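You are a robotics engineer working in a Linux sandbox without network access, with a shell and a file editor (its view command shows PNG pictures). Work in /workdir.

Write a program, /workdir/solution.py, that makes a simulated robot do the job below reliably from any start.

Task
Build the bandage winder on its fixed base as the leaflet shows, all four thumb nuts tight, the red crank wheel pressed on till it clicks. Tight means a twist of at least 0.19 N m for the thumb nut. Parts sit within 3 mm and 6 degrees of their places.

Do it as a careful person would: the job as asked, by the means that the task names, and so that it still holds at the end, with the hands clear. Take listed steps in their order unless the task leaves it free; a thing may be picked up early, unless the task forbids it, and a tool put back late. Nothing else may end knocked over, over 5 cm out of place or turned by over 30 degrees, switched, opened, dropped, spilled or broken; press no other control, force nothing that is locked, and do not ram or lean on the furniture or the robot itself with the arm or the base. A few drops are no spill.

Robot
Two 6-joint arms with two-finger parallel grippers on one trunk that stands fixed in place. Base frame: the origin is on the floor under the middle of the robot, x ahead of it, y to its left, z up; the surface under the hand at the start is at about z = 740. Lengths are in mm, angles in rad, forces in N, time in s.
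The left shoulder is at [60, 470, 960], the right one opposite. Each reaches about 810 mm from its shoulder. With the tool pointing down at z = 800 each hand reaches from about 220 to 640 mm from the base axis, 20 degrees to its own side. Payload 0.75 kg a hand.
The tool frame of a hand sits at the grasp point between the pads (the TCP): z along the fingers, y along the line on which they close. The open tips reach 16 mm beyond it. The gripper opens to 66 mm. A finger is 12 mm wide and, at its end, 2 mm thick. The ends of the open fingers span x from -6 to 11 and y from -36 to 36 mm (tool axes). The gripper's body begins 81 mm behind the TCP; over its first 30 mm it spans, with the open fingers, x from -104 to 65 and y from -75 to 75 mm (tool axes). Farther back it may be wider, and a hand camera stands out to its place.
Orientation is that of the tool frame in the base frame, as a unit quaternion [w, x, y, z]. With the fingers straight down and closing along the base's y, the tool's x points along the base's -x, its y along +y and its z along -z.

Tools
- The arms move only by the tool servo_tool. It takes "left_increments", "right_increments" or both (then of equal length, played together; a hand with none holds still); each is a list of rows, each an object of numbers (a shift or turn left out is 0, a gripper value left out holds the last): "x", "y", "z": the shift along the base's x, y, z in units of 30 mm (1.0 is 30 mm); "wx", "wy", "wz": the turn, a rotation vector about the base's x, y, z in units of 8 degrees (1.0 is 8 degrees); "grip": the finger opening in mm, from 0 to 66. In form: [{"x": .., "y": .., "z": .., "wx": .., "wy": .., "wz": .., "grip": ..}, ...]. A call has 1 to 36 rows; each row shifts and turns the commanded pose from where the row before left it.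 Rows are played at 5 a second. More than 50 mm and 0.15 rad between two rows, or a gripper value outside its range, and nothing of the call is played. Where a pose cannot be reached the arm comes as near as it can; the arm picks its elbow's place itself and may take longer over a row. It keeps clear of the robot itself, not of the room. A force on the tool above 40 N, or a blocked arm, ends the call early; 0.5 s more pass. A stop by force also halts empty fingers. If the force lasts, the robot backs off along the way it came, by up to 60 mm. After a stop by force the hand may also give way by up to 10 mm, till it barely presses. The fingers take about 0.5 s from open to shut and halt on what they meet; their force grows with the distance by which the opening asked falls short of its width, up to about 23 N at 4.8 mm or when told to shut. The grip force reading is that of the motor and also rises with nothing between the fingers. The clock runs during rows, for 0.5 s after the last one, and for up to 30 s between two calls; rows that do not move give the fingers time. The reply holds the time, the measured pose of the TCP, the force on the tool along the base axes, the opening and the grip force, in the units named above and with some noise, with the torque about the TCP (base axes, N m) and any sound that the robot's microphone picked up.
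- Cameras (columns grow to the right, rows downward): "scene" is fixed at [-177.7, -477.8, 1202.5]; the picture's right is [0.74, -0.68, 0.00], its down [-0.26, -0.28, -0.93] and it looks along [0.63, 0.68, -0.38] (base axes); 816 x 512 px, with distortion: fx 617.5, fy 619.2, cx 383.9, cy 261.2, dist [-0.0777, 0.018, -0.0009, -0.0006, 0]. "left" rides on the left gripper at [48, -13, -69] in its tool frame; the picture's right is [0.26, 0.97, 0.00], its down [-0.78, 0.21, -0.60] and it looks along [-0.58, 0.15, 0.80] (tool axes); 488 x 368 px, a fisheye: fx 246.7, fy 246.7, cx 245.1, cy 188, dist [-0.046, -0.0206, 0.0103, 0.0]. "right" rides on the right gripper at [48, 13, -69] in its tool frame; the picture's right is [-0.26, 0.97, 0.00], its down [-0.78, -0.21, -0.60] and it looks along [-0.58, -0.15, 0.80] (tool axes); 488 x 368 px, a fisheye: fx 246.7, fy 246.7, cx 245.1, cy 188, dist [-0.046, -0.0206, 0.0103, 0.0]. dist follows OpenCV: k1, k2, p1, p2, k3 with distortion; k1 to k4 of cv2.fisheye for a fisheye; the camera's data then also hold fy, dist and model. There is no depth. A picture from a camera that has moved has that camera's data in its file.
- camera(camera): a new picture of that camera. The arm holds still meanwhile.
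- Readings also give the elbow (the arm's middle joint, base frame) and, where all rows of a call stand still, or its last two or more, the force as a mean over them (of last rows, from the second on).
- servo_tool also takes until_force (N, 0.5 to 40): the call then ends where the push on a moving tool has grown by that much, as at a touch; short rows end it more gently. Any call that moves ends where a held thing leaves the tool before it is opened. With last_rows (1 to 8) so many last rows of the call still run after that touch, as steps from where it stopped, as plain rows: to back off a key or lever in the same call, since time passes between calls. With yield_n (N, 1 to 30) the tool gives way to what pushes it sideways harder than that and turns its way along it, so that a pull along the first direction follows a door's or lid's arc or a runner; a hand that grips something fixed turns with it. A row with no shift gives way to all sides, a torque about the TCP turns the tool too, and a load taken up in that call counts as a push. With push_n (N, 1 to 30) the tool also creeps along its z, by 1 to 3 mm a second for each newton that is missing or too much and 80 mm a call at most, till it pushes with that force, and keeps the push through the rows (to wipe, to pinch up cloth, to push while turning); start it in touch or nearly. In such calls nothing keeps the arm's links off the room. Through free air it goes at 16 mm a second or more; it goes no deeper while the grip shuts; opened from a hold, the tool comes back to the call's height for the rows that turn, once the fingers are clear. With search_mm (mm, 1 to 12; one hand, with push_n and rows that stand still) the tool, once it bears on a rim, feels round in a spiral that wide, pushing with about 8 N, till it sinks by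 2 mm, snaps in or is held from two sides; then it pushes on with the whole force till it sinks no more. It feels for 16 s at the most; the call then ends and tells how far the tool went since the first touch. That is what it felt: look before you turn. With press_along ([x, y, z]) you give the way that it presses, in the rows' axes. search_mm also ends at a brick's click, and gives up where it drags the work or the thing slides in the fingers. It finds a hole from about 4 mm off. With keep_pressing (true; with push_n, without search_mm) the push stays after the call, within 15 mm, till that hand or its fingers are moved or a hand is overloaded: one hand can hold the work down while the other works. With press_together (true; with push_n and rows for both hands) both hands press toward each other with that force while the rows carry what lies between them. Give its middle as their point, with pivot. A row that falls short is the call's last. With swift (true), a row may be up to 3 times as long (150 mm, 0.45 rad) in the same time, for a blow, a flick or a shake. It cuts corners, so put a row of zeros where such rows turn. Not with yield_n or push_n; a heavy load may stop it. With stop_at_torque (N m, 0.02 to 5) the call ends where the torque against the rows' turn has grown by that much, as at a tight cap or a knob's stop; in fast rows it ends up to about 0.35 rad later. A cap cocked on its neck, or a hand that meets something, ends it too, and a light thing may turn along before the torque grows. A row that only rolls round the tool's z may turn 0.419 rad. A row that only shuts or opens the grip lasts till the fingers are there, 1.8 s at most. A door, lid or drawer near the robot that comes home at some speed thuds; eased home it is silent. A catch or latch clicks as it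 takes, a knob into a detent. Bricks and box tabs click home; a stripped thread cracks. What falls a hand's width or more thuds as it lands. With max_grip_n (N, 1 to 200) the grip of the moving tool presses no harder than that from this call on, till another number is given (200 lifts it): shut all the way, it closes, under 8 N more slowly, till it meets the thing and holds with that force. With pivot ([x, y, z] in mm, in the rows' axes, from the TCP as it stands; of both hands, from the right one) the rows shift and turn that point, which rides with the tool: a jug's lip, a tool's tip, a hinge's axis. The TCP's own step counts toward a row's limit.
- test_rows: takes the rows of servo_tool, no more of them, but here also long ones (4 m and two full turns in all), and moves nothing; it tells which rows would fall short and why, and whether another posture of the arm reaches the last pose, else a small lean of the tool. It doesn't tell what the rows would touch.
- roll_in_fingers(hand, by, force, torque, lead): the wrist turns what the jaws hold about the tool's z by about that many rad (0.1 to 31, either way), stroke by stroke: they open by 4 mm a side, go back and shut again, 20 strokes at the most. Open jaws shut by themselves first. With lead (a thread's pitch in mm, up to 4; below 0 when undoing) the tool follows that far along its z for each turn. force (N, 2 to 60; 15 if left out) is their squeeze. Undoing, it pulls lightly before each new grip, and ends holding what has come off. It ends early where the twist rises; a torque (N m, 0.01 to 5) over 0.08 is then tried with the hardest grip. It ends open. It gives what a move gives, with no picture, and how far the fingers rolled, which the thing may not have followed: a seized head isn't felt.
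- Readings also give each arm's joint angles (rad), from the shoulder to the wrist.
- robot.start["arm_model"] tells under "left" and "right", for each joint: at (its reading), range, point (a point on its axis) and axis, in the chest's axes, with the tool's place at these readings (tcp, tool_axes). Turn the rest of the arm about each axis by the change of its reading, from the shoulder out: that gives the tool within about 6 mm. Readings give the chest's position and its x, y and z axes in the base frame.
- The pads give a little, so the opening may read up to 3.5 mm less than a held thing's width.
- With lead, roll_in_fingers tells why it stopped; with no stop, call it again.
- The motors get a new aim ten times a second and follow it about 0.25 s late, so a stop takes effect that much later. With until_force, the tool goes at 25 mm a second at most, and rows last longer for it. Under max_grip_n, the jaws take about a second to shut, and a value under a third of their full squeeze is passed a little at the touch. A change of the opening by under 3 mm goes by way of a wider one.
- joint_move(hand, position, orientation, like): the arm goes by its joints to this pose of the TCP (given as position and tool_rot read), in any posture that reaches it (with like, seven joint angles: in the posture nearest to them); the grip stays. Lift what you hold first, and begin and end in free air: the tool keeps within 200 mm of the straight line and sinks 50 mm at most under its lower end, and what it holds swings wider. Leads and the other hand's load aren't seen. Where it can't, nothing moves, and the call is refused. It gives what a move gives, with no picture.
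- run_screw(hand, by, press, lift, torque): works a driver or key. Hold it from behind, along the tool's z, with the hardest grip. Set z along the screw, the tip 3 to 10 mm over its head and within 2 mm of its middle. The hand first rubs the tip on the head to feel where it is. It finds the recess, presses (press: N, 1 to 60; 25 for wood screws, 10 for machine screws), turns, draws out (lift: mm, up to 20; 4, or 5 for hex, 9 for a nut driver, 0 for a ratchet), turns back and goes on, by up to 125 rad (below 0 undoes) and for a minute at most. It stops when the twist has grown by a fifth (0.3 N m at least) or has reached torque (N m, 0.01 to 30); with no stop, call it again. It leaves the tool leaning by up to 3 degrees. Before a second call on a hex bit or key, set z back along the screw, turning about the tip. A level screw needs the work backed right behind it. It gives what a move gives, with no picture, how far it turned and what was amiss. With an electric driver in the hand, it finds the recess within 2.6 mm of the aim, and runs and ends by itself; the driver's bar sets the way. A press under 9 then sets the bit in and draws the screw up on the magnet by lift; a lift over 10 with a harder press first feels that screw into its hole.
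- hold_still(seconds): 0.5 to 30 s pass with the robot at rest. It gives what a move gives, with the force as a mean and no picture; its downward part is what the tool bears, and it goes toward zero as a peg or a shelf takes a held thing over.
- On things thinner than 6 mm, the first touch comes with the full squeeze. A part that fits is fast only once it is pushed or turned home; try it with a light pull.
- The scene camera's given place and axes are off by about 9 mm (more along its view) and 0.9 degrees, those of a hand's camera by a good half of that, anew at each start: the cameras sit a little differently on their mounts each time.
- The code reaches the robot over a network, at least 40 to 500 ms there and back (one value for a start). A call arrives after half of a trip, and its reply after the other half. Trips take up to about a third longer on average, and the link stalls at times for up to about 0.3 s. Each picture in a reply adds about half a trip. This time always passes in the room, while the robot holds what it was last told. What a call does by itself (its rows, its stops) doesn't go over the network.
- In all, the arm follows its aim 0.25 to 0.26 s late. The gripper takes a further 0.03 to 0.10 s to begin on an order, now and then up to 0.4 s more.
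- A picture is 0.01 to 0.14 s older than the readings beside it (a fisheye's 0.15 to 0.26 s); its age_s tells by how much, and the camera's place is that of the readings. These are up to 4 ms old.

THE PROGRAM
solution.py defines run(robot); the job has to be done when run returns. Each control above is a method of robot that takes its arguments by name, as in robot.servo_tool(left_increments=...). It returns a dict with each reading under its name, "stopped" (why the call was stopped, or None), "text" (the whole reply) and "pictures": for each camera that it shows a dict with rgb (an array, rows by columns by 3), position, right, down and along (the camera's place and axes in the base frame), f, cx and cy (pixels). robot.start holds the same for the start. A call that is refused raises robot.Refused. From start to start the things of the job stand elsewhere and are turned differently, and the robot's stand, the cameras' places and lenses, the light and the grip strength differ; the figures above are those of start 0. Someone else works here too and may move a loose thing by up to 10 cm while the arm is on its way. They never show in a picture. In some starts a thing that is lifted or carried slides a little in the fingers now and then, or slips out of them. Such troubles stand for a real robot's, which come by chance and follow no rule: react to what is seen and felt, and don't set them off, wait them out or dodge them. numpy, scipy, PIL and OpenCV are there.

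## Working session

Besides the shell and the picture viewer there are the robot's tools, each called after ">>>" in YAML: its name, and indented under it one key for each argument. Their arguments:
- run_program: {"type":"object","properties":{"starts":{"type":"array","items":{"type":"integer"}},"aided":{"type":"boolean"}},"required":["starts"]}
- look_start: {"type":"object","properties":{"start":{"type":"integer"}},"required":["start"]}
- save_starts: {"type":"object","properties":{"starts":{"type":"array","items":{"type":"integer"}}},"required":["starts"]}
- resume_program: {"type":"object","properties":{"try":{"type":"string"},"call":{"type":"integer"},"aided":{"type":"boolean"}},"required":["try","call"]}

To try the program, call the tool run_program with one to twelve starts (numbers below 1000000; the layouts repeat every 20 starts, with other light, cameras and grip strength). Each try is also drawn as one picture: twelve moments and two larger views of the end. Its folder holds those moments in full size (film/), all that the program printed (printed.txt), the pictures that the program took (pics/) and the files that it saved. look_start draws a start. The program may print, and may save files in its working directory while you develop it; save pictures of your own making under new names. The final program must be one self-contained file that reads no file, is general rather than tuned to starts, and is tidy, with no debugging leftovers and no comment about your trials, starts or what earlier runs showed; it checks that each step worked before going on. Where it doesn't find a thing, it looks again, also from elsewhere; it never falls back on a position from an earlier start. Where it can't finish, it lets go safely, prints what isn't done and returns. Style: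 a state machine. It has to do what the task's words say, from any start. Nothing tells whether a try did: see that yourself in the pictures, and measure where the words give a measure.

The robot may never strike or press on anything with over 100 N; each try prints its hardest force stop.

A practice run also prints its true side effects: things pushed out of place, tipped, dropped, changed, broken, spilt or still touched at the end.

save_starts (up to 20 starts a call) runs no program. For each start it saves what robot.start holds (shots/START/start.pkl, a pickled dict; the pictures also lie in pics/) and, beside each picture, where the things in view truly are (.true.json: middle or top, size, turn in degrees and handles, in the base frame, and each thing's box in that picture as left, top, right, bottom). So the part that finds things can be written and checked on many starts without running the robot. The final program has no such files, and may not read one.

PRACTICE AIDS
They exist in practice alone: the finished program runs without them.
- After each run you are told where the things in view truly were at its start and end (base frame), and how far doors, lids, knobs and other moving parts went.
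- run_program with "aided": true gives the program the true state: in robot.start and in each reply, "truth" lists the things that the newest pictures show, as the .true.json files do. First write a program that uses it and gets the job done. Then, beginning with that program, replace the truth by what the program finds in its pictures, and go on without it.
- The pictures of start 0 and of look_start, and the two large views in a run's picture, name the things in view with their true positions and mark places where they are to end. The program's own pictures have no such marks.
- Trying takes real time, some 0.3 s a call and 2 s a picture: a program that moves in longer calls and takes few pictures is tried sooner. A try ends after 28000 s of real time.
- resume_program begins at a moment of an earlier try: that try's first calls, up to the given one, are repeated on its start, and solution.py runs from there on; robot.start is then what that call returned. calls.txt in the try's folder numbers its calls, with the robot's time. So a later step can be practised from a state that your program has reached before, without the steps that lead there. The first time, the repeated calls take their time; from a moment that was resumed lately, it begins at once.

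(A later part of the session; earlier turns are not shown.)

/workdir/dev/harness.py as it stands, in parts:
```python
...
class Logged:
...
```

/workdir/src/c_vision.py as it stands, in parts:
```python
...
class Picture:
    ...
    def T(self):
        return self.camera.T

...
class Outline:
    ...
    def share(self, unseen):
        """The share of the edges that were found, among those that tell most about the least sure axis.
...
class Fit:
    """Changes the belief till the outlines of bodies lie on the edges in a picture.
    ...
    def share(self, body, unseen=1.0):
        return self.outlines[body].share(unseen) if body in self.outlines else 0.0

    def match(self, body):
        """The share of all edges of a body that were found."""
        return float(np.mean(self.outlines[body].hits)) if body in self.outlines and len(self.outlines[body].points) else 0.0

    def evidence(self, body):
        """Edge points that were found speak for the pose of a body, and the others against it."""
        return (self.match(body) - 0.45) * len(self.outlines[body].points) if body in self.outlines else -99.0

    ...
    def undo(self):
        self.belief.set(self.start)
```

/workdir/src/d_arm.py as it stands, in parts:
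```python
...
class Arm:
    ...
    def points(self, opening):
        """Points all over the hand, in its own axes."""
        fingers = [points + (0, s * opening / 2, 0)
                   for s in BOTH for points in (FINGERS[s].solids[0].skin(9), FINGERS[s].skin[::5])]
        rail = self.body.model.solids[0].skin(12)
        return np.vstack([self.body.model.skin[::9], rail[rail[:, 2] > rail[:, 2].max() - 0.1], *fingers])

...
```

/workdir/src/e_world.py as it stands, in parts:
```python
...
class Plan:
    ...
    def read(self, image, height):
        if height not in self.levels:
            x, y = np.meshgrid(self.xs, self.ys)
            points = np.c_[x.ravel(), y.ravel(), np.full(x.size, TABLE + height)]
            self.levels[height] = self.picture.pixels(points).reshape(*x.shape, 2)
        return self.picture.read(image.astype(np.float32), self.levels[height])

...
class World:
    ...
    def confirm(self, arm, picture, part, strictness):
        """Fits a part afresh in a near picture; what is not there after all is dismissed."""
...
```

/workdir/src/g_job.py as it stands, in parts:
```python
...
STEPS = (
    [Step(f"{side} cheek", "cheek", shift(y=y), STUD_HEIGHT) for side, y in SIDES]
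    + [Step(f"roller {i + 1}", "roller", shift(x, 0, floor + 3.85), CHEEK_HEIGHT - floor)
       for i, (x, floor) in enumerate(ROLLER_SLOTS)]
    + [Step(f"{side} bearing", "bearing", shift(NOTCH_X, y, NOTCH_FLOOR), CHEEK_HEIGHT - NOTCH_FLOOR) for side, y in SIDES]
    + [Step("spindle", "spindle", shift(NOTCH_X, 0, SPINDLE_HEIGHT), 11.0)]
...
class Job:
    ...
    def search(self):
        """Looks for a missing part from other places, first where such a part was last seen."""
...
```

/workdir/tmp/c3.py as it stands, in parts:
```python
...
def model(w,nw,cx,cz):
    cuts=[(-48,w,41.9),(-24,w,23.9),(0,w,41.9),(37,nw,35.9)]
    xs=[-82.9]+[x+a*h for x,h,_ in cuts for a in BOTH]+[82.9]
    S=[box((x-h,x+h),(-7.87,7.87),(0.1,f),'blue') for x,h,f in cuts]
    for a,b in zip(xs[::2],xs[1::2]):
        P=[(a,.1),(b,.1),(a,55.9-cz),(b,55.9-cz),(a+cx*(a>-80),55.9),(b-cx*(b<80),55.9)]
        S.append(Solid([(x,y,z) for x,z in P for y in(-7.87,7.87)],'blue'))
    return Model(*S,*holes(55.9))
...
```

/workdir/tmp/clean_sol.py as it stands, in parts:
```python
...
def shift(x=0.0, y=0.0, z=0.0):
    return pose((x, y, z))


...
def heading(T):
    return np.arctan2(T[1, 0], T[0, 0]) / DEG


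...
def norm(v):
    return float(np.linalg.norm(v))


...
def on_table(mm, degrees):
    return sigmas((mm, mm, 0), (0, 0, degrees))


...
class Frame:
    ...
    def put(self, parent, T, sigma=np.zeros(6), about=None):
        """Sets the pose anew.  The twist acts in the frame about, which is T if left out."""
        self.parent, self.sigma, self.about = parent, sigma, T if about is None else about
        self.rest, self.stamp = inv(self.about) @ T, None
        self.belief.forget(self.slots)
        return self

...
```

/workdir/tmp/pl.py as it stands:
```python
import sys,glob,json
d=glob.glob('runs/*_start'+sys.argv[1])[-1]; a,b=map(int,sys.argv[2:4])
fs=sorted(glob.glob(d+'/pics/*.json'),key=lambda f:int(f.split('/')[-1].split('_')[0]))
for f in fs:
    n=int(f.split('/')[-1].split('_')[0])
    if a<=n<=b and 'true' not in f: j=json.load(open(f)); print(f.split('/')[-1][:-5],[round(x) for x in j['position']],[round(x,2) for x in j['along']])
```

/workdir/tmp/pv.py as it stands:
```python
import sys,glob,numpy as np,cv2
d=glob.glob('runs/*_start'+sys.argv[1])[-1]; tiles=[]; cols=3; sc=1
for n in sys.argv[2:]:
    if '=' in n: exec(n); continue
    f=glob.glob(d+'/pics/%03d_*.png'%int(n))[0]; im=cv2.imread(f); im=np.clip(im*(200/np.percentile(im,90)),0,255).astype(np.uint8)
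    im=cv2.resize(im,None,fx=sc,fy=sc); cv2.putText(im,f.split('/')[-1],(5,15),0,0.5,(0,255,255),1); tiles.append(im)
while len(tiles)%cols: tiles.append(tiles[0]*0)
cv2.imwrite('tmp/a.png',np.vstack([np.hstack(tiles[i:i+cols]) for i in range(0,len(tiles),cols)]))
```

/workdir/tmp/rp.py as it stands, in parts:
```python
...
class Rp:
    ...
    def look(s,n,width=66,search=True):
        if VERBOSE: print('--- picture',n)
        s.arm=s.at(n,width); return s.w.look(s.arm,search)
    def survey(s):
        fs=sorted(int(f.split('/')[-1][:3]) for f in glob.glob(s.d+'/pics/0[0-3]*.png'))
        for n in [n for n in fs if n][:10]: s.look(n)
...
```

```bash
cd /workdir && python tmp/pl.py 70 170 300
```

```text
171_left [410, 123, 882] [0.32, -0.62, -0.72]
173_left [411, 124, 874] [0.32, -0.62, -0.71]
177_left [406, 125, 921] [0.32, -0.63, -0.71]
179_left [389, 359, 889] [0.19, -0.75, -0.63]
181_left [390, 356, 842] [0.2, -0.74, -0.64]
188_left [425, 132, 940] [0.64, 0.15, -0.76]
190_left [425, 130, 909] [0.63, 0.15, -0.76]
195_left [425, 132, 892] [0.63, 0.15, -0.76]
198_left [425, 131, 878] [0.63, 0.16, -0.76]
201_left [418, 130, 926] [0.62, 0.14, -0.77]
203_left [376, 362, 908] [0.16, -0.0, -0.99]
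206_left [384, 358, 947] [0.16, -0.0, -0.99]
209_left [390, 300, 1005] [0.23, 0.44, -0.87]
211_left [486, 323, 998] [-0.57, 0.16, -0.81]
214_left [461, 418, 994] [-0.25, -0.63, -0.73]
217_left [392, 326, 1068] [0.54, 0.09, -0.84]
219_left [263, 329, 1077] [0.51, 0.14, -0.85]
221_left [514, 299, 1027] [0.54, 0.08, -0.84]
223_left [378, 141, 1060] [0.53, -0.05, -0.85]
225_left [268, 59, 1042] [0.51, 0.02, -0.86]
229_right [269, -61, 1034] [0.58, 0.06, -0.81]
231_right [396, -153, 1045] [0.57, 0.06, -0.82]
233_right [493, -262, 1023] [0.57, -0.04, -0.82]
235_right [254, -282, 1072] [0.57, -0.14, -0.81]
237_right [384, -303, 1064] [0.56, -0.13, -0.81]
241_right [385, -302, 1105] [0.57, -0.13, -0.81]
243_right [413, -597, 999] [0.09, 0.58, -0.81]
247_right [489, -502, 996] [-0.6, -0.19, -0.78]
249_right [434, -459, 998] [-0.15, -0.58, -0.8]
251_right [385, -252, 1064] [0.56, -0.14, -0.82]
253_right [256, -233, 1074] [0.57, -0.14, -0.81]
256_right [496, -212, 1024] [0.58, -0.04, -0.82]
258_right [397, -103, 1045] [0.57, 0.07, -0.82]
260_right [269, -10, 1035] [0.58, 0.06, -0.81]
263_left [268, 107, 1038] [0.51, 0.03, -0.86]
265_left [380, 191, 1059] [0.54, -0.05, -0.84]
267_left [514, 349, 1026] [0.54, 0.08, -0.84]
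270_left [393, 375, 1066] [0.55, 0.09, -0.83]
272_left [263, 376, 1078] [0.53, 0.14, -0.84]
275_left [262, 377, 1118] [0.53, 0.13, -0.84]
277_left [485, 325, 1000] [-0.56, 0.15, -0.81]
281_left [461, 418, 995] [-0.25, -0.63, -0.73]
283_left [366, 394, 997] [0.53, -0.35, -0.78]
285_left [393, 327, 1066] [0.53, 0.09, -0.84]
287_left [262, 330, 1079] [0.51, 0.14, -0.85]
289_left [513, 300, 1027] [0.54, 0.08, -0.84]
291_left [380, 141, 1061] [0.53, -0.05, -0.84]
293_left [270, 58, 1041] [0.51, 0.02, -0.86]
297_right [268, -61, 1034] [0.58, 0.06, -0.82]
299_right [396, -151, 1044] [0.57, 0.06, -0.82]
```

>>> save_starts:
  starts: [70,72,74]

```text
shots/70: start.pkl, pics/000_scene.true.json, pics/000_right.true.json, pics/000_left.true.json
shots/72: start.pkl, pics/000_scene.true.json, pics/000_right.true.json, pics/000_left.true.json
shots/74: start.pkl, pics/000_scene.true.json, pics/000_right.true.json, pics/000_left.true.json
```

```bash
cd /workdir && python tmp/pv.py 70 179 203 206 209 211 214 217 277 283 && cat src/c_vision.py
```

```text
# ---------------------------------------------------------------------------------------------
# Pictures and the fitting of models to them
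# ---------------------------------------------------------------------------------------------
def disc(radius):
    return cv2.getStructuringElement(cv2.MORPH_ELLIPSE, (2 * radius + 1,) * 2)


class Picture:
    """A fisheye picture, white-balanced on the table.  camera is the Frame that it was taken from."""

    def __init__(self, data, camera):
        self.camera = camera
        self.focal = np.array([data["f"], data["fy"]])
        self.centre = np.array([data["cx"], data["cy"]])
        self.dist = np.asarray(data["dist"], float)
        rgb = cv2.GaussianBlur(data["rgb"].astype(np.float32), (0, 0), 0.6)
        grey = rgb.mean(axis=2)
        pale = np.ptp(rgb, axis=2) < 0.28 * rgb.max(axis=2)
        low, high = np.percentile(grey[pale & (grey > 0.4 * np.percentile(grey, 97))], [25, 75])
        self.rgb = rgb / np.median(rgb[pale & (grey >= low) & (grey <= high)], axis=0)
        rows, columns = np.indices(grey.shape)
        self.valid = np.hypot(columns - self.centre[0], rows - self.centre[1]) < 0.965 * self.focal[0]
        self.valid[:2] = self.valid[-2:] = self.valid[:, :2] = self.valid[:, -2:] = False
        self.likeness = self.classify()

    @property
    def T(self):
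        return self.camera.T

    def classify(self):
        """For each material, how much each pixel looks like it (0 to 1)."""
        rgb = cv2.GaussianBlur(self.rgb, (0, 0), 0.6) + 0.03
        red, blue = np.log(rgb[..., 0] / rgb[..., 1]), np.log(rgb[..., 2] / rgb[..., 1])
        light = rgb[..., 1]
        warm = red - blue
        grey = ramp(np.hypot(red, blue), 0.28, 0.14)
        timber = ramp(warm, 0.25, 0.5) * ramp(red + 0.38 * blue, -0.03, 0.05) * ramp(red + blue, 0.45, 0.25)
        maps = dict(
            brown=timber * ramp(light, 1.0, 0.8),
            label=ramp(blue, -0.08, -0.16) * ramp(red, 0.2, 0.12) * ramp(light, 0.6, 0.8),
            steel=ramp(warm, 0.55, 0.3) * ramp(red, -0.45, -0.25) * ramp(light, 0.1, 0.2) * ramp(light, 1.05, 0.65),
            blue=ramp(warm, -0.14, -0.34) * ramp(blue, 0.04, 0.1),
            wood=timber * (0.55 * ramp(light, 0.05, 0.1) + 0.45 * ramp(light, 0.35, 0.55)),
            brass=np.maximum(ramp(blue, -0.3, -0.55) * ramp(red + 0.38 * blue, 0.06, -0.03),
                             ramp(blue, -0.48, -0.6) * ramp(red, 0.8, 0.6)),
            cream=(ramp(warm, 0.03, 0.08) * ramp(warm, 0.35, 0.25)
                   * (0.55 * ramp(light, 0.2, 0.3) + 0.45 * ramp(light, 0.95, 1.2))),
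            red=ramp(red, 0.5, 0.85) * ramp(blue, -0.45, -0.25),
            black=grey * ramp(light, 0.6, 0.42),
            finger=grey * ramp(light, 0.55, 0.36))
        anything = np.ones_like(light)
        return np.stack([maps.get(name, anything) for name in MATERIALS]).astype(np.float32)

    def like(self, material):
        return self.likeness[MATERIAL[material]]

    def distort(self, angle):
        return angle * (1 + np.polyval(np.r_[self.dist[::-1], 0], angle ** 2))

    def project(self, points):
        """Pixels of points given in the camera's axes."""
        radius = np.hypot(points[:, 0], points[:, 1]) + 1e-9
        angle = np.minimum(np.arctan2(radius, points[:, 2]), 1.4)
        return self.centre + self.focal * points[:, :2] * (self.distort(angle) / radius)[:, None]

    def pixels(self, points):
        return self.project(apply(inv(self.T), np.atleast_2d(points)))

    def rays(self, pixels):
        """Unit directions, in the base frame, of pixels."""
        xy = (np.atleast_2d(pixels) - self.centre) / self.focal
        radius = np.hypot(xy[:, 0], xy[:, 1]) + 1e-9
        angle = radius.copy()
        for _ in range(5):
            angle *= radius / self.distort(angle)
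        return np.c_[xy * (np.sin(angle) / radius)[:, None], np.cos(angle)] @ self.T[:3, :3].T

    def read(self, image, pixels, mode=cv2.INTER_LINEAR):
        """Values of an image at an array of pixels (rows x columns x 2)."""
        return cv2.remap(image, pixels.astype(np.float32), None, mode)

    def inside(self, pixels):
        column = np.clip(np.rint(pixels[..., 0]).astype(int), 0, self.valid.shape[1] - 1)
        row = np.clip(np.rint(pixels[..., 1]).astype(int), 0, self.valid.shape[0] - 1)
        return self.valid[row, column]

    def render(self, bodies, pixels):
        """Distance, body number, material and normal of what the models show at pixels."""
        rays = self.rays(pixels)
        depth, owner = np.full(len(rays), np.inf), np.full(len(rays), -1)
        material, normal = np.zeros(len(rays), int), np.zeros((len(rays), 3))
        for number, body in enumerate(bodies):
            R, to_middle = body.T[:3, :3], apply(body.T, body.model.middle) - self.T[:3, 3]
            if not np.any(to_middle @ to_middle - (rays @ to_middle) ** 2 < body.model.radius ** 2):
                continue
            d, m, n = body.model.cast(apply(inv(body.T), self.T[:3, 3]), rays @ R)
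            front = d < depth
            depth[front], owner[front], material[front], normal[front] = d[front], number, m[front], n[front] @ R.T
        return depth, owner, material, normal

    def cover(self, bodies, margin):
        """The pixels that bodies take up, widened by margin pixels."""
        mask = np.zeros(self.valid.shape, np.uint8)
        for body in bodies:
            for solid in body.model.solids:
                ends = solid.points[solid.edges]
                points = apply(inv(self.T) @ body.T, np.vstack([solid.points, ends.mean(axis=1)]))
                if points[:, 2].max() > 0:
                    cv2.fillConvexPoly(mask, cv2.convexHull(np.rint(self.project(points)).astype(np.int32)), 1)
        return cv2.dilate(mask, disc(margin)) > 0


class Outline:
    """Points along the visible edges of a body in a picture, and where the picture has them."""

    def __init__(self, picture, body, others, spacing=4.0):
        self.picture, self.body = picture, body
        model, to_camera = body.model, inv(picture.T) @ body.T
        facing = model.faces @ np.r_[inv(to_camera)[:3, 3], 1] > 0
        shown = np.flatnonzero((facing[:, 0] != facing[:, 1]) | (facing[:, 0] & model.sharp))
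        corners = picture.project(apply(to_camera, model.points))
        lengths = np.linalg.norm(np.diff(corners[model.edges[shown]], axis=1)[:, 0], axis=1)
        counts = np.where(lengths > 1, np.maximum(np.rint(lengths / spacing), 1), 0).astype(int)
        edge = np.repeat(shown, counts)
        along = (np.arange(len(edge)) - np.repeat(np.cumsum(counts) - counts, counts) + 0.5) / np.repeat(counts, counts)
        a, b = model.points[model.edges[edge, 0]], model.points[model.edges[edge, 1]]
        points = a + (b - a) * along[:, None]
        seen = apply(to_camera, points)
        pixels = picture.project(seen)
        tangent = picture.project(apply(to_camera, points + (b - a) * 1e-3)) - pixels
        normals = tangent[:, ::-1] * [1, -1] / (np.linalg.norm(tangent, axis=1)[:, None] + 1e-12)
        distance = np.linalg.norm(seen, axis=1)

        sides = np.vstack([pixels - 0.7 * normals, pixels + 0.7 * normals]).reshape(-1, 2)
        rendered = picture.render([body] + [other for other in others if other is not body], sides)
        depth, owner, material, normal = (np.stack(np.split(values, 2)) for values in rendered)
        own = (owner == 0) & (np.abs(depth - distance) < 4 + 0.03 * distance) & (material == model.edge_material[edge])
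        hidden = np.any((owner != 0) & (depth < distance - 3), axis=0)
        differs = (material[0] != material[1]) | (np.sum(normal[0] * normal[1], axis=1) < 0.6)
        differs &= np.any(material != MATERIAL["finger"], axis=0)
        glancing = np.abs(np.sum(normal * picture.rays(pixels), axis=2)) < 0.25
        material[glancing & np.isin(material, GLOSSY)] = MATERIAL["other"]
        differs &= np.any(material != MATERIAL["other"], axis=0)
        keep = own.any(axis=0) & ~hidden & differs & picture.inside(pixels) & (seen[:, 2] > 5)
        self.points, self.pixels, self.normals, self.sides = points[keep], pixels[keep], normals[keep], material[:, keep]
        self.target, self.weight = self.pixels, np.zeros(keep.sum())

    def search(self, reach):
        """Looks up to reach pixels across each edge for the step between its two materials."""
        picture, count = self.picture, len(self.points)
        if not count:
            return self
        offsets = np.arange(-2 * int(reach) - 5, 2 * int(reach) + 6) / 2
        line = self.pixels[:, None] + offsets[None, :, None] * self.normals[:, None]
        tangent = (self.normals[:, ::-1] * [1, -1])[:, None]
        colours = sum(picture.read(picture.rgb, line + k * tangent) for k in (-1, 0, 1)) / 3
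        slope = np.zeros(line.shape[:2])
        slope[:, 1:-1] = np.linalg.norm(colours[:, 2:] - colours[:, :-2], axis=2)
        likeness = {m: picture.read(picture.likeness[m], line) for m in np.unique(self.sides)}
        looks = np.array([[likeness[m][i] for i, m in enumerate(side)] for side in self.sides])
        shaded = 0.7 * ramp(colours.mean(axis=2), 0.3, 0.15)
        looks = np.maximum(looks, shaded * (self.sides[0] == self.sides[1])[:, None])
        vague = np.isin(self.sides, [MATERIAL["other"], MATERIAL["hole"]])[:, :, None]
        telling = np.where(self.sides[::-1] == MATERIAL["steel"], 0.65, 0.85)[:, :, None]
        looks = np.where(vague, 1 - telling * looks[::-1], looks)
        agreement = looks[0][:, :-10] * looks[1][:, 10:]
        middle = slope[:, 5:-5]
        peak = (middle >= slope[:, 4:-6]) & (middle >= slope[:, 6:-4])
        valid = picture.inside(line)
        contrast = middle / np.clip(0.2 + 1.3 * colours[:, 5:-5].mean(axis=2), 0, 1)
        score = peak * agreement * np.minimum(contrast, 0.25) * valid[:, :-10] * valid[:, 10:]
        best = np.argmax(score * np.exp(-0.7 * (offsets[5:-5] / reach) ** 2), axis=1)
        rows = np.arange(count)
        before, at, after = (slope[rows, best + 5 + k] for k in (-1, 0, 1))
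        fine = 0.25 * (after - before) / np.maximum(2 * at - before - after, 1e-6)
        self.target = self.pixels + (offsets[best + 5] + np.clip(fine, -0.25, 0.25))[:, None] * self.normals
        crease = self.sides[0] == self.sides[1]
        self.weight = ramp(score[rows, best], 0.008, 0.05) * np.where(crease, 0.6 * (reach < 5), 1.0)
        return self

    def misses(self):
        """Pixels by which the edge points miss what was found, for the poses as they are now."""
        pixels = self.picture.project(apply(inv(self.picture.T) @ self.body.T, self.points))
        return np.sum((pixels - self.target) * self.normals, axis=1)

    def slopes(self):
        """How the misses change with a twist of the body in its own frame."""
        to_camera = inv(self.picture.T) @ self.body.T
        seen = apply(to_camera, self.points)
        pixels = self.picture.project(seen)
        by_shift = np.array([np.sum((self.picture.project(seen + 0.01 * axis) - pixels) * self.normals, axis=1)
                             for axis in to_camera[:3, :3].T]).T / 0.01
        return np.c_[by_shift, np.cross(self.points, by_shift)]

    def chain(self):
        """That twist for each unknown of the belief."""
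        return adjoint(inv(self.body.T)) @ (self.body.slopes() - self.picture.camera.slopes())

    def doubt(self):
        """Pixels by which the edges may lie off where they are believed to be."""
        if not len(self.points):
            return 0.0
        slopes, chain = self.slopes(), self.chain()
        return float(np.sqrt(np.mean(np.sum(slopes @ (chain @ self.body.belief.P @ chain.T) * slopes, axis=1))))

    @property
    def hits(self):
        return (self.weight > 0.3) & (np.abs(self.misses()) < 1.2)

    def share(self, unseen):
        """The share of the edges that were found, among those that tell most about the least sure axis.

        unseen is what an axis counts for that no edge tells about.
        """
        if not len(self.points):
            return 0.0
        telling = self.slopes()[:, :3] ** 2
        telling /= telling.sum(axis=1)[:, None]
        return float(np.min((self.hits @ telling[:, :2] + 0.5 * unseen) / (telling[:, :2].sum(axis=0) + 0.5)))


class Fit:
    """Changes the belief till the outlines of bodies lie on the edges in a picture.

    It has to be closed with keep() or undo().
    """

    EDGE_SIGMA = 1.5
    MODEL_SIGMA = sigmas(0.15, 0.1)

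    def __init__(self, picture, bodies, hiding, widest=24):
        self.picture = picture
        self.belief = belief = picture.camera.belief
        self.start, self.prior = belief.x, inv(belief.P)
        self.information = self.prior
        outlines = [Outline(picture, body, hiding) for body in bodies]
        reaches = {o.body: np.clip(3 * o.doubt(), 4, widest) for o in outlines if len(o.points) > 5}
        outlines = [o for o in outlines if o.body in reaches]
        while outlines:
            for outline in outlines:
                outline.search(round(reaches[outline.body]))
            chains = [outline.chain() for outline in outlines]
            for part in (2, 3, 5):
                self.step(outlines, chains, [max(reaches[o.body] / part, 0.5) for o in outlines])
            if max(reaches.values()) <= 2:
                break
            reaches = {body: max(0.6 * reach, 2) for body, reach in reaches.items()}
            outlines = [Outline(picture, body, hiding) for body in reaches]
        self.outlines = {outline.body: outline for outline in outlines}

    def share(self, body, unseen=1.0):
        return self.outlines[body].share(unseen) if body in self.outlines else 0.0

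    def match(self, body):
        """The share of all edges of a body that were found."""
        return float(np.mean(self.outlines[body].hits)) if body in self.outlines and len(self.outlines[body].points) else 0.0

    def evidence(self, body):
        """Edge points that were found speak for the pose of a body, and the others against it."""
        return (self.match(body) - 0.45) * len(self.outlines[body].points) if body in self.outlines else -99.0

    def step(self, outlines, chains, scales):
        self.information, pull = self.prior.copy(), self.prior @ (self.belief.x - self.start)
        for outline, chain, scale in zip(outlines, chains, scales):
            misses, slopes = outline.misses(), outline.slopes()
            weight = outline.weight / (1 + (misses / scale) ** 2) ** 2 / max(self.EDGE_SIGMA, scale) ** 2
            own = slopes.T @ (slopes * weight[:, None])
            trust = inv(np.eye(6) + own * self.MODEL_SIGMA ** 2)
            self.information += chain.T @ (trust @ own) @ chain
            pull += chain.T @ (trust @ (slopes.T @ (weight * misses)))
        self.belief.set(self.belief.x - np.linalg.solve(self.information, pull))

    def keep(self):
        P = inv(self.information)
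        self.belief.P = (P + P.T) / 2

    def undo(self):
        self.belief.set(self.start)
```

View /workdir/tmp/a.png

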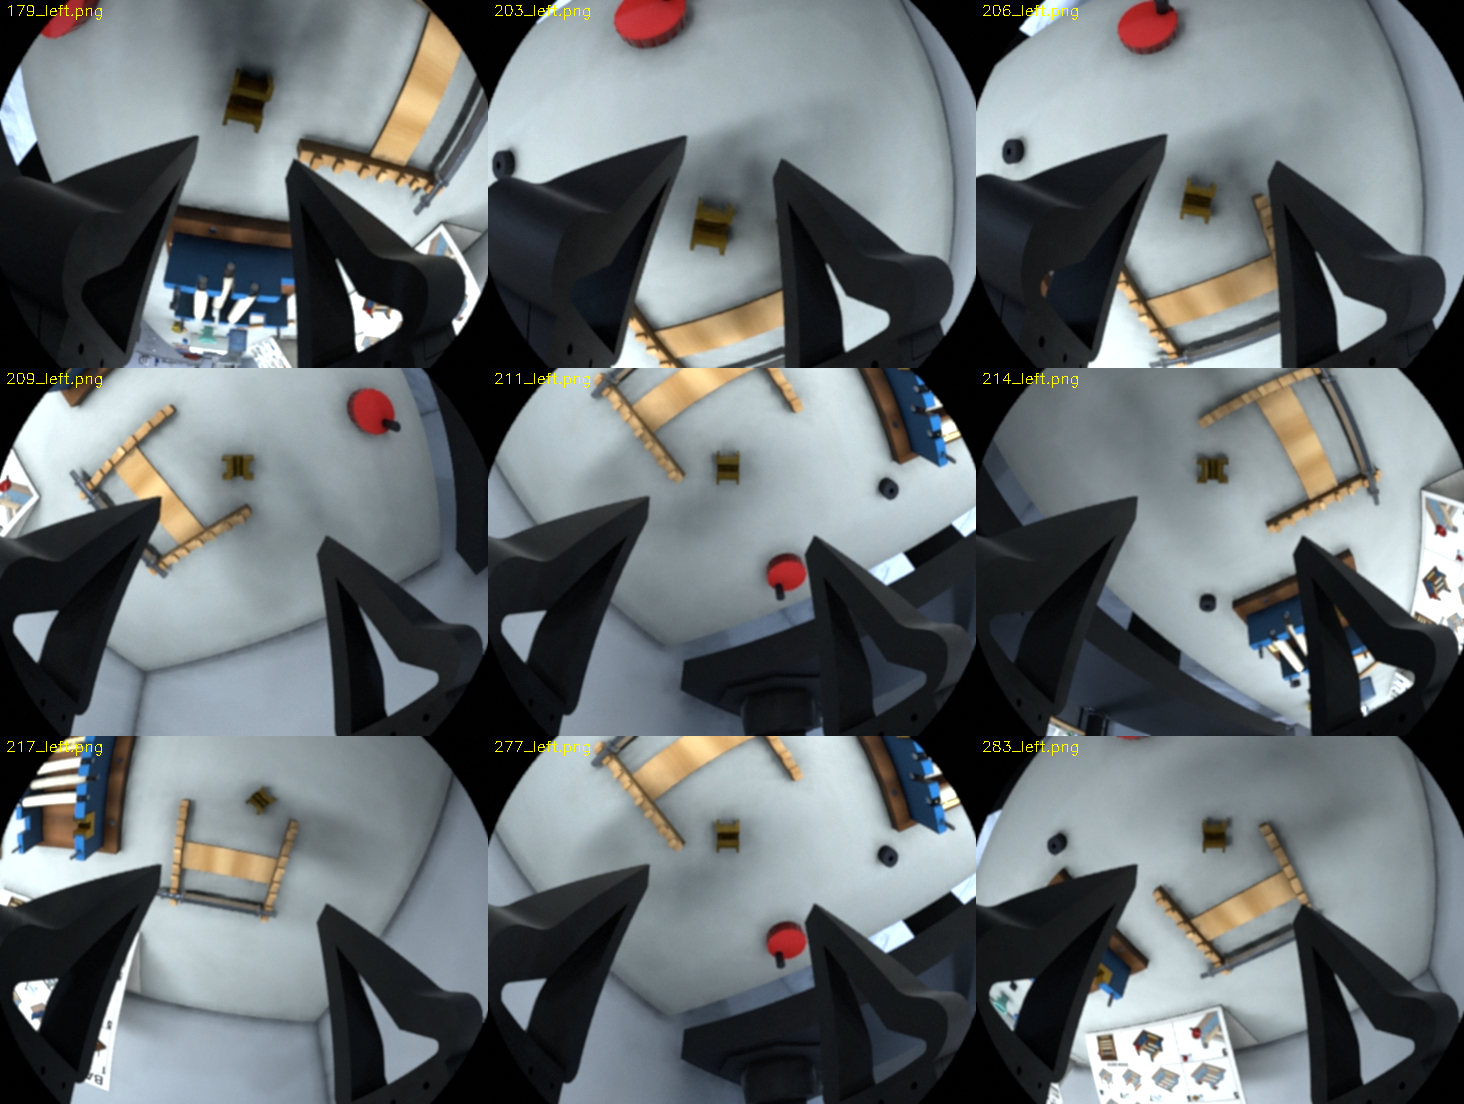

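```bash
cd /workdir && python tmp/pl.py 70 0 170 | awk '{printf "%s %s %s %s | ", $1,$2,$3,$4} END {print ""}'; cat > tmp/r70.py <<'E'
exec(open('/workdir/tmp/rp.py').read())
VERBOSE=True
r=Rp(70); r.survey(); w=r.w
for p in w.parts: print(p.kind,p.state,p.T[:3,3].round(),round(heading(p.T)))
print(w.rack.model.points.min(axis=0),w.rack.model.points.max(axis=0))
E
OMP_NUM_THREADS=1 python tmp/r70.py; cat src/b_models.py
```

```text
000_left [257, 168, 1166] | 000_scene [181, -838, 1303] | 000_right [293, -80, 1110] | 004_left [250, 83, 1076] | 007_left [360, 169, 1097] | 010_left [493, 317, 1069] | 012_left [370, 347, 1113] | 015_left [241, 351, 1125] | 018_left [273, 81, 1094] | 023_right [251, -23, 1078] | 025_right [375, -125, 1091] | 028_right [474, -237, 1068] | 030_right [364, -277, 1107] | 033_right [236, -259, 1119] | 038_left [244, 77, 936] | 040_left [242, 78, 890] | 049_left [473, 162, 977] | 051_left [473, 164, 964] | 055_left [474, 165, 948] | 058_left [472, 166, 934] | 064_left [474, 166, 877] | 068_left [472, 164, 924] | 075_right [528, -81, 942] | 077_right [540, -83, 902] | 084_right [433, -11, 992] | 087_right [434, -13, 980] | 090_right [434, -11, 962] | 093_right [434, -13, 949] | 098_right [435, -11, 892] | 102_right [422, -9, 938] | 107_left [563, 301, 916] | 110_left [565, 302, 870] | 117_left [436, 35, 939] | 119_left [436, 32, 914] | 122_left [438, 33, 894] | 126_left [439, 33, 870] | 129_left [437, 32, 916] | 132_left [525, 300, 915] | 134_left [524, 300, 869] | 141_left [414, 34, 939] | 143_left [413, 32, 909] | 146_left [414, 31, 893] | 148_left [414, 30, 887] | 152_left [413, 30, 935] | 154_left [483, 297, 914] | 156_left [485, 298, 869] | 165_left [399, 122, 925] | 167_left [405, 123, 898] | 
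--- picture 4
identify plate [('', 75, 0.6)] [401.  59. 758.] False
--- picture 7
identify plate [('', 109, 0.8)] [417.  43. 758.] True
identify roller [('', 23, 0.52)] [548. 350. 760.] False
identify roller [('', 23, 0.55)] [506. 350. 760.] False
identify roller [('', 22, 0.5)] [466. 350. 760.] False
identify roller [('', -6, 0.0)] [ 474. -146.  760.] False
identify bar [('', -12, 0.29)] [534. 350. 740.] False
identify bar [('', 0, 0.0)] [ 456. -136.  740.] False
identify bearing [('', 2, 2.05)] [403. 306. 740.] False
identify bearing [('', 7, 6.85)] [372. 398. 740.] True
--- picture 10
identify roller [('', 36, 0.85)] [546. 352. 760.] True
identify roller [('', 36, 0.88)] [464. 346. 760.] True
identify roller [('', 38, 0.91)] [504. 348. 760.] True
identify rack [('', 38, 0.42)] [525. 350. 740.] True
identify spindle [('', 14, 0.53)] [585. 353. 761.] True
orient 18.0 18.0
--- picture 12
identify bearing [('', -2, -1.5)] [403. 302. 740.] False
orient 5.8 23.8
--- picture 15
identify wheel [('', 15, 0.76)] [268. 368. 740.] True
identify bearing [('', -1, -1.1)] [403. 304. 740.] True
identify nut [('', 15, 0.85)] [324. 200. 740.] True
orient 4.8 28.6
--- picture 18
identify cheek [('', 68, 0.71)] [280.  66. 740.] True
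identify cheek [('', 1, 0.3)] [556. -60. 740.] False
identify nut [('', 14, 0.82)] [ 354. -190.  740.] True
--- picture 23
identify cheek [('', 25, 0.46)] [549. -63. 740.] False
identify nut [('', 17, 0.9)] [ 372. -298.  740.] True
identify nut [('', 16, 0.9)] [ 436. -268.  740.] True
--- picture 25
identify cheek [('', 58, 0.84)] [561. -66. 740.] True
identify bar [('', 46, 0.97)] [ 510. -164.  740.] True
identify bar [('', 19, 0.0)] [ 552. -310.  740.] False
--- picture 28
identify bar [('', 44, 0.72)] [ 576. -288.  740.] True
--- picture 30
plate loose [443.  78. 758.] 1
rack loose [523. 343. 740.] 2
cheek loose [273.  63. 740.] 123
cheek loose [558. -67. 740.] -11
roller loose [543. 343. 760.] 3
roller loose [463. 340. 760.] 2
roller loose [502. 342. 760.] 3
bearing loose [372. 388. 740.] -31
bearing loose [402. 299. 740.] 87
spindle loose [583. 345. 761.] 2
bar loose [ 508. -164.  740.] 158
bar loose [ 576. -287.  740.] 41
nut loose [318. 196. 740.] 0
nut loose [ 342. -194.  740.] -1
nut loose [ 365. -297.  740.] 0
nut loose [ 429. -270.  740.] 0
wheel loose [266. 366. 740.] 115
[-74.7 -74.8   0. ] [74.7 74.8 21.7]


# ---------------------------------------------------------------------------------------------
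# The kit.  Origins lie in the middle of the underside; rollers and spindle have theirs on the axis.
# ---------------------------------------------------------------------------------------------
TABLE = 740.0
PLATE_HEIGHT = 18.0
BENCH_FRONT, LEAFLET, WALL = -255.0, 170.0, 577.0       # from the plate, which is fixed to the bench: x, x and y
STUD_PLACE, STUD_HEIGHT, STUD_SHOULDER = 70.0, 77.5, 64.5
CHEEK_HEIGHT, BAR_HEIGHT = 56.0, 12.0
ROLLER_SLOTS = ((-24.0, 24.0), (-48.0, 42.0), (0.0, 42.0))      # x and floor, in the leaflet's order
NOTCH_X, NOTCH_FLOOR = 37.0, 36.0
SPINDLE_HEIGHT, SPINDLE_TIP, SPINDLE_STOP = 49.0, -103.7, -88.0
WHEEL_THICKNESS = 19.0
RACK_NOTCHES, RACK_AXIS = (-60.0, -20.0, 20.0, 60.0), dict(roller=20.0, spindle=21.0)
BOTH = (-1, 1)
PAD = np.array([3.8, 0.0, 10.0])        # in the tool's axes, the middle of the patch that the fingers touch with


def holes(top):
    return [rod("z", (top - 1, top + 0.1), 3.35, "hole", (a * STUD_PLACE, 0), 12) for a in BOTH]


def cheek_solids():
    ys, top = (-7.87, 7.87), CHEEK_HEIGHT - 0.1
    cuts = sorted([(x, 4.55, floor) for x, floor in ROLLER_SLOTS] + [(NOTCH_X, 11.6, NOTCH_FLOOR)])
    for x, half, floor in cuts:
        yield box((x - half, x + half), ys, (0.1, floor - 0.1), "blue")
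    xs = [-82.9] + [x + a * half for x, half, _ in cuts for a in BOTH] + [82.9]
    for a, b in zip(xs[::2], xs[1::2]):
        bevelled = [(a + 1.5 * (a > xs[0]), top), (b - 1.5 * (b < xs[-1]), top)]
        yield Solid([(x, y, z) for x, z in [*itertools.product((a, b), (0.1, top - 1.1)), *bevelled] for y in ys], "blue")
    yield from holes(top)


def bearing_solids():
    yield box((-11, 11), (-11.4, 11.4), (0.1, 8), "brass")
    for a in BOTH:
        wall = (5.5, 0.1), (11, 0.1), (11, 19.2), (6.8, 19.2), (5.5, 17.2)
        yield Solid([(a * x, b * 11.4, z) for x, z in wall for b in BOTH], "brass")
        for b in BOTH:
            yield box((a * 10, a * 15.9), (b * 8.5, b * 11.4), (0.1, 19.2), "brass")


def rack_solids():
    yield box((-17, 17), (-70, 70), (0, 3), "wood")
    for b in BOTH:
        ys = (b * 65.2, b * 74.8)
        yield box((-74.7, 74.7), ys, (0, 15.7), "wood")
        for x, a in itertools.product(RACK_NOTCHES, BOTH):
            yield box((x + a * 6, x + a * 11.8), ys, (15, 21.7), "wood")


def finger_solids(s):
    waist = [(15, s * 4.3, -30), (-16.7, s * 4.3, -30), (18.6, s * 20.8, -30), (-9, s * 20.8, -30)]
    root = [(26, s * 6, -38), (26, s * 40, -38), (31, s * 9, -55), (31, s * 42, -55), (-27, s * 7, -47),
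            (24, s * 8, -81), (-34, s * 8, -81), (24, s * 42, -81), (-25, s * 42, -81)]
    tip = [(x, y, 16) for x in (9.3, -0.6) for y in (0, s * 1.7)]
    return Solid(tip + waist, "finger"), Solid(waist + root, "finger")


def gripper_solids(s):
    yield box((-25, 25), (-72, 72), (-95, -66), "finger")
    yield box((-27, 20), (-26, 26), (-128, -93), "finger")
    yield box((-28, 28), (-28, 28), (-215, -128), "finger")
    yield box((43, 65), (s * 6, s * 24), (-89, -67), "finger")
    yield box((20, 45), (s * 10, s * 20), (-86, -78), "finger")
    for corners in (((-95, -94), (-105, -116), (-60, -136), (-49, -112)), ((-25, -108), (-55, -116), (-55, -134), (-25, -130))):
        yield Solid([(x, b * 22, z) for x, z in corners for b in BOTH], "finger")


PLATE = Model(box((-94.75, 94.75), (-99.75, 99.75), (0.5 - PLATE_HEIGHT, 0), "brown"),
              box((-89.2, -70.9), (-50.2, 50.2), (-1, 0.2), "label"),
              *[rod("z", (-1, 0.3), 3.85, "steel", (a * 45.4, b * 90.6), 12) for a in BOTH for b in BOTH],
              *[rod("z", (0, STUD_HEIGHT - 0.5), 2.9, "steel", (a * STUD_PLACE, b * STUD_PLACE), 12)
                for a in BOTH for b in BOTH])
FINGERS = {s: Model(*finger_solids(s)) for s in BOTH}
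GRIPPER = {"left": Model(*gripper_solids(-1)), "right": Model(*gripper_solids(1))}
MODELS = dict(
    plate=PLATE,
    rack=Model(*rack_solids()),
    cheek=Model(*cheek_solids()),
    bar=Model(box((-82.9, 82.9), (-7.9, 7.9), (0.1, 11.95), "wood"), *holes(11.95)),
    bearing=Model(*bearing_solids()),
    nut=Model(rod("z", (0.1, 15.85), 12.3, "black", sides=20)),
    roller=Model(rod("y", (-60, 60), 6.9, "cream"), rod("y", (-76.9, 76.9), 3.85, "steel")),
    spindle=Model(rod("y", (-54.5, 54.5), 7.3, "steel"), rod("y", (-84.5, 83.6), 5, "steel"),
                  *[rod("y", (a * 54.5, a * 57.5), 8.8, "steel") for a in BOTH],
                  rod("y", (-84.5, SPINDLE_STOP), 6.85, "steel"), rod("y", (SPINDLE_STOP, SPINDLE_TIP), 3.8, "steel")),
    wheel=Model(rod("z", (0.1, WHEEL_THICKNESS), 25.9, "red", sides=24),
                rod("z", (WHEEL_THICKNESS - 1, 44), 5.6, "black", (16.8, 0))))


def laid(model, T):
    """The turn T with the shift that lays the turned model on the level, the middle of its main colour over the origin."""
    body = apply(T, np.vstack([solid.points for solid in model.solids if solid.material == model.solids[0].material]))
    return shift(*-(body.min(axis=0) + body.max(axis=0))[:2] / 2, -apply(T, model.points)[:, 2].min()) @ T


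def tipped(model, T):
    return Model(*[Solid(apply(laid(model, T), solid.points), MATERIALS[solid.material]) for solid in model.solids])


# How parts may lie after a fall.  The first word is the kind of part, and an upright one's lie is its kind.
FALLS = {"cheek on its right": turn("x", 90), "cheek on its left": turn("x", -90), "bar on its side": turn("x", 90),
         "bearing on its side": turn("x", 90), "bearing on its end": turn("y", 90), "bearing upside down": turn("y", 180),
         "nut on its side": turn("x", 90), "nut upside down": turn("x", 180),
         "wheel on its rim": turn("y", 90), "wheel upside down": turn("y", 214)}
HALFWAY = {"bearing upside down": "bearing on its end", "nut upside down": "nut on its side"}     # in being set up
MODELS.update({lie: tipped(MODELS[lie.split()[0]], T) for lie, T in FALLS.items()})
```

```bash
cd /workdir && cat > tmp/r70.py <<'E'
exec(open('/workdir/tmp/rp.py').read())
r=Rp(70); r.survey(); w=r.w; r.look(33)
def mount(i,xy):
    s=STEPS[i]; p=min([p for p in w.parts if p.kind==s.kind and p.state!='mounted'],key=lambda p:norm(p.T[:2,3]-xy)); p.mount(w.plate,s.seat)
mount(0,(269,58)); mount(1,(552,-76))
VERBOSE=True
r.look(107,32); r.look(110,32,False); mount(2,(542,334)); r.look(129,25)
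r.look(132,32); r.look(134,32,False); mount(3,(502,334)); r.look(152,25)
r.look(154,32); r.look(156,32,False); mount(4,(462,334)); r.look(177,25)
r.look(179,42); r.look(181,42,False); mount(5,(401,291)); r.look(201,30)
def show():
  for p in w.parts[1:2]+w.parts[7:10]: print('    ',p.kind,p.state,p.lie,p.T[:3,3].round(),round(heading(p.T)))
show()
part=[p for p in w.parts if p.kind=='bearing' and p.state!='mounted'][0]
f=r.look(203,42,False); show(); w.confirm(r.arm,f.picture,part,0.7); show(); w.search(r.arm,f.picture); show(); print(w.decoys)
r.look(206,48); show()
w.upset.add('bearing')
for n in (209,211,214,217,277,283):
    part.state='unseen'; r.look(n); show()
E
OMP_NUM_THREADS=1 python tmp/r70.py
```

```text
--- picture 107
orient 1.0 29.6
--- picture 110
--- picture 129
--- picture 132
orient 0.55 30.15
--- picture 134
--- picture 152
--- picture 154
orient -0.9 29.25
--- picture 156
--- picture 177
--- picture 179
orient 9.15 38.4
--- picture 181
--- picture 201
orient 9.6 48.0
     rack loose rack [523. 343. 740.] 2
     bearing loose bearing [372. 387. 740.] -31
     bearing mounted bearing [480. 148. 794.] 1
     spindle loose spindle [583. 345. 761.] 2
--- picture 203
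     rack loose rack [523. 343. 740.] 2
     bearing unseen bearing [372. 388. 740.] -31
     bearing mounted bearing [480. 148. 794.] 1
     spindle loose spindle [583. 346. 761.] 2
identify bearing [('', -40, -40.5)] [372. 388. 740.] False
     rack loose rack [523. 343. 740.] 2
     bearing unseen bearing [372. 388. 740.] -31
     bearing mounted bearing [480. 148. 794.] 1
     spindle loose spindle [583. 346. 761.] 2
identify bearing [('', 27, 27.45)] [426. 360. 740.] True
orient 0.0 48.0
     rack loose rack [523. 343. 740.] 2
     bearing loose bearing [425. 361. 740.] -30
     bearing mounted bearing [480. 148. 794.] 1
     spindle loose spindle [583. 346. 761.] 2
[('bearing', array([372.02, 387.85]))]
--- picture 206
orient 4.6 52.6
     rack loose rack [523. 343. 740.] 2
     bearing loose bearing [425. 361. 740.] -30
     bearing mounted bearing [480. 148. 794.] 1
     spindle loose spindle [583. 346. 761.] 2
--- picture 209
identify bearing [('', 5, 4.9), (' on its side', -3, -3.1), (' on its end', -8, -7.6), (' upside down', 1, 1.45)] [426. 363. 740.] True
orient 22.45 75.05
     rack loose rack [523. 343. 740.] 2
     bearing loose bearing [425. 361. 740.] -31
     bearing mounted bearing [480. 149. 794.] 1
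     spindle loose spindle [583. 346. 761.] 2
--- picture 211
identify bearing [('', 6, 5.65), (' on its side', -8, -8.4), (' on its end', 4, 4.5), (' upside down', 5, 5.2)] [425. 362. 740.] True
orient 19.25 94.3
     rack loose rack [523. 344. 740.] 2
     bearing loose bearing [425. 362. 740.] -31
     bearing mounted bearing [480. 149. 794.] 1
     spindle loose spindle [582. 346. 761.] 2
--- picture 214
identify bearing [('', 8, 8.35), (' on its side', -3, -2.75), (' on its end', -10, -10.25), (' upside down', -4, -3.55)] [425. 361. 740.] True
orient 3.75 98.05
     rack loose rack [522. 344. 740.] 2
     bearing loose bearing [426. 362. 740.] -31
     bearing mounted bearing [479. 149. 795.] 1
     spindle loose spindle [582. 346. 761.] 2
--- picture 217
identify bearing [('', 6, 5.7), (' on its side', -3, -3.0), (' on its end', 4, 4.5), (' upside down', -2, -1.55)] [426. 362. 740.] True
orient 15.25 113.3
     rack loose rack [522. 344. 740.] 2
     bearing loose bearing [426. 362. 740.] -31
     bearing mounted bearing [480. 149. 794.] 1
     spindle loose spindle [582. 346. 761.] 2
--- picture 277
identify bearing [('', 6, 6.45), (' on its side', -7, -6.7), (' on its end', 4, 4.5), (' upside down', 7, 6.65)] [425. 362. 740.] True
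orient 21.8 135.1
     rack loose rack [522. 344. 740.] 2
     bearing loose bearing [425. 362. 740.] -30
     bearing mounted bearing [480. 149. 794.] 1
     spindle loose spindle [582. 346. 761.] 2
--- picture 283
identify bearing [('', 0, 0.45), (' on its side', -3, -2.95), (' on its end', 7, 7.25), (' upside down', 3, 2.55)] [425. 362. 740.] False
orient 10.3 145.4
     rack loose rack [522. 344. 740.] 2
     bearing unseen bearing upside down [424. 362. 740.] 0
     bearing mounted bearing [480. 149. 794.] 1
     spindle loose spindle [582. 346. 761.] 2
```

```bash
cd /workdir && head -c 900 runs/029_start70/calls.txt; echo; cat > tmp/r70b.py <<'E'
exec(open('/workdir/tmp/rp.py').read())
orig=World.sightings
def sg(self,arm,picture,part,lie,*a):
    for s in orig(self,arm,picture,part,lie,*a):
        if lie=='rack': print('   rack',s.T[:2,3].round(),'merit',round(s.merit,2),'ev',round(s.evidence),s.sound)
        yield s
World.sightings=sg
r=Rp(70); r.survey(); w=r.w
def racks(f):
    hiding=[b for b in w.hiding(r.arm) if b is not w.rack]; w.trial.model=w.rack.model; out=[]
    for x in (-40,0,40):
        fit=Fit(f.picture,[w.trial.put(None,w.rack.T@shift(x),on_table(2,1))],hiding,10); out.append((round(fit.evidence(w.trial)),round(fit.match(w.trial),2),round(fit.share(w.trial),2))); fit.undo()
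    print(Logged.count,out)
for n in (7,10,12,15): racks(r.look(n))
racks(r.look(107,32))
E
OMP_NUM_THREADS=1 python tmp/r70b.py
```

```text
1 5.8 s servo_tool
2 8.6 s servo_tool
3 8.8 s camera
4 12.3 s servo_tool
5 12.6 s camera
6 17.6 s servo_tool
7 17.8 s camera
8 22.3 s servo_tool
9 22.6 s camera
10 26.4 s servo_tool
11 26.7 s camera
12 32.1 s servo_tool
13 32.4 s camera
14 38.4 s servo_tool
15 44.2 s servo_tool
16 44.5 s camera
17 48.5 s servo_tool
18 48.7 s camera
19 52.5 s servo_tool
20 52.9 s camera
21 56.4 s servo_tool
22 56.7 s camera
23 60.0 s servo_tool
24 60.2 s camera
25 65.0 s servo_tool
26 71.2 s servo_tool
27 71.5 s camera
28 74.5 s servo_tool
29 74.8 s camera
30 77.0 s servo_tool
31 78.9 s servo_tool
32 80.3 s servo_tool
33 82.7 s servo_tool
34 90.2 s servo_tool
35 90.5 s camera
36 93.0 s servo_tool
37 93.2 s camera
38 96.1 s servo_tool
39 98.5 s servo_tool
40 98.8 s camera
41 107.6 s servo_tool
42 107.8 s camera
43 110.6 s servo_tool
44 112.8 s servo_tool
45 115.0 s servo_tool
46 116.7 s servo_tool
47 117.0
   rack [525. 350.] merit 0.42 ev 38 True
   rack [485. 347.] merit 0.41 ev 10 True
7 [(-8, 0.41, 0.31), (39, 0.66, 0.55), (-12, 0.39, 0.36)]
10 [(8, 0.51, 0.35), (41, 0.7, 0.43), (-6, 0.42, 0.26)]
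12 [(10, 0.5, 0.28), (48, 0.67, 0.4), (14, 0.52, 0.4)]
15 [(-10, 0.39, 0.24), (20, 0.59, 0.26), (-10, 0.4, 0.2)]
107 [(0, 0.45, 0.29), (12, 0.51, 0.21), (14, 0.54, 0.48)]
```

```bash
cd /workdir && python tmp/pl.py 74 0 460 | awk '{printf "%s %s %s %s | ", $1,$2,$3,$4} END {print ""}'; echo; grep -n -i "stop\|limit" runs/029_start72/calls.txt | head; python tmp/pl.py 72 600 900 | awk '{printf "%s %s %s %s | ", $1,$2,$3,$4} END {print ""}'
```

```text
000_left [281, 245, 1192] | 000_scene [-426, -1240, 1570] | 000_right [233, -53, 1124] | 004_left [253, 84, 1079] | 007_left [362, 173, 1093] | 010_left [487, 328, 1064] | 012_left [364, 357, 1106] | 015_left [238, 364, 1117] | 019_right [251, -24, 1077] | 021_right [375, -113, 1088] | 024_right [477, -220, 1068] | 026_right [367, -265, 1107] | 029_right [240, -243, 1119] | 033_right [521, -114, 933] | 035_right [518, -111, 887] | 044_right [275, -128, 889] | 050_right [276, -124, 919] | 055_left [282, -1, 908] | 057_left [281, -8, 864] | 065_left [412, 178, 961] | 067_left [413, 179, 948] | 073_left [412, 180, 930] | 076_left [411, 179, 916] | 082_left [412, 180, 859] | 085_left [402, 180, 908] | 089_right [396, -58, 927] | 092_right [399, -56, 880] | 099_right [275, -162, 881] | 105_right [276, -167, 908] | 109_left [305, -84, 935] | 111_left [306, -90, 891] | 119_left [498, 62, 992] | 121_left [498, 63, 977] | 128_left [497, 61, 958] | 131_left [497, 64, 948] | 136_left [495, 63, 889] | 140_left [486, 61, 941] | 144_left [521, 352, 907] | 146_left [521, 353, 862] | 153_left [480, 74, 929] | 155_left [480, 76, 905] | 158_left [482, 76, 887] | 161_left [482, 76, 862] | 165_left [483, 73, 913] | 167_left [480, 351, 907] | 169_left [481, 351, 861] | 176_left [457, 77, 931] | 178_left [458, 75, 904] | 183_left [458, 74, 888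] | 186_left [458, 73, 881] | 189_left [458, 72, 932] | 191_left [441, 345, 908] | 193_left [440, 345, 862] | 200_left [506, 76, 927] | 202_left [505, 75, 902] | 206_left [506, 77, 886] | 209_left [506, 77, 879] | 212_left [506, 76, 929] | 214_left [359, 509, 898] | 216_left [359, 506, 854] | 224_left [576, 200, 942] | 226_left [574, 203, 911] | 229_left [574, 202, 895] | 232_left [574, 202, 882] | 235_left [575, 201, 932] | 237_left [605, 399, 908] | 239_left [612, 406, 864] | 246_left [534, 64, 954] | 248_left [536, 62, 923] | 252_left [534, 64, 907] | 254_left [536, 64, 892] | 258_left [525, 64, 942] | 261_left [564, 352, 909] | 263_left [560, 353, 864] | 270_left [514, 71, 929] | 272_left [521, 70, 905] | 276_left [525, 70, 890] | 278_left [525, 70, 884] | 281_left [519, 70, 936] | 285_right [615, -224, 900] | 287_right [619, -221, 858] | 297_right [390, -42, 857] | 302_right [388, -42, 880] | 307_left [356, -21, 906] | 310_left [365, -21, 860] | 316_left [510, 205, 957] | 318_left [510, 204, 945] | 321_left [508, 204, 926] | 323_left [508, 203, 914] | 325_left [508, 204, 911] | 329_left [498, 203, 959] | 333_right [526, -67, 836] | 335_right [545, -67, 796] | 344_right [286, 0, 800] | 349_right [270, 13, 819] | 353_left [377, -47, 903] | 357_left [368, -42, 938] | 361_right [336, -117, 1000] | 363_right [431, -107, 1001] | 367_right [386, 6, 1003] | 369_right [268, -70, 1037] | 373_left [378, -46, 916] | 376_left [370, -39, 952] | 381_right [434, -98, 940] | 384_right [434, -97, 977] | 386_right [453, -115, 1037] | 389_right [408, -76, 1047] | 391_right [344, -30, 1039] | 393_right [267, -71, 1034] | 396_right [398, -162, 1044] | 399_left [272, 41, 1030] | 401_left [379, 123, 1051] | 404_right [258, -292, 1074] | 406_right [392, -313, 1065] | 408_right [497, -272, 1023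] | 411_left [390, 311, 1062] | 413_left [261, 318, 1070] | 416_left [509, 279, 1023] | 419_left [510, 279, 1063] | 423_right [420, -42, 1019] | 428_left [384, -58, 904] | 430_left [393, -60, 863] | 437_left [498, 66, 956] | 439_left [498, 65, 944] | 444_left [498, 63, 928] | 446_left [497, 65, 915] | 448_left [496, 64, 912] | 451_left [482, 65, 958] | 455_left [240, 133, 847] | 457_left [256, 135, 804] | 

626_right [512, -47, 900] | 628_right [317, -237, 897] | 630_right [315, -238, 851] | 636_right [274, -17, 851] | 641_right [275, -20, 874] | 645_left [357, 53, 853] | 647_left [353, 42, 809] | 654_left [537, 86, 913] | 656_left [535, 86, 896] | 660_left [535, 85, 883] | 664_left [586, 226, 923] | 666_left [526, 82, 921] | 679_left [535, 85, 884] | 689_left [535, 86, 884] | 700_left [535, 86, 881] | 710_left [535, 86, 881] | 737_left [534, 86, 880] | 771_left [534, 86, 880] | 803_left [516, 158, 921] | 806_right [443, -174, 870] | 808_right [441, -164, 823] | 814_right [482, -67, 921] | 816_right [481, -69, 904] | 824_right [490, -76, 955] | 826_right [487, -76, 936] | 842_right [481, -69, 891] | 852_right [483, -70, 888] | 863_right [482, -69, 888] | 873_right [482, -70, 888] | 
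```

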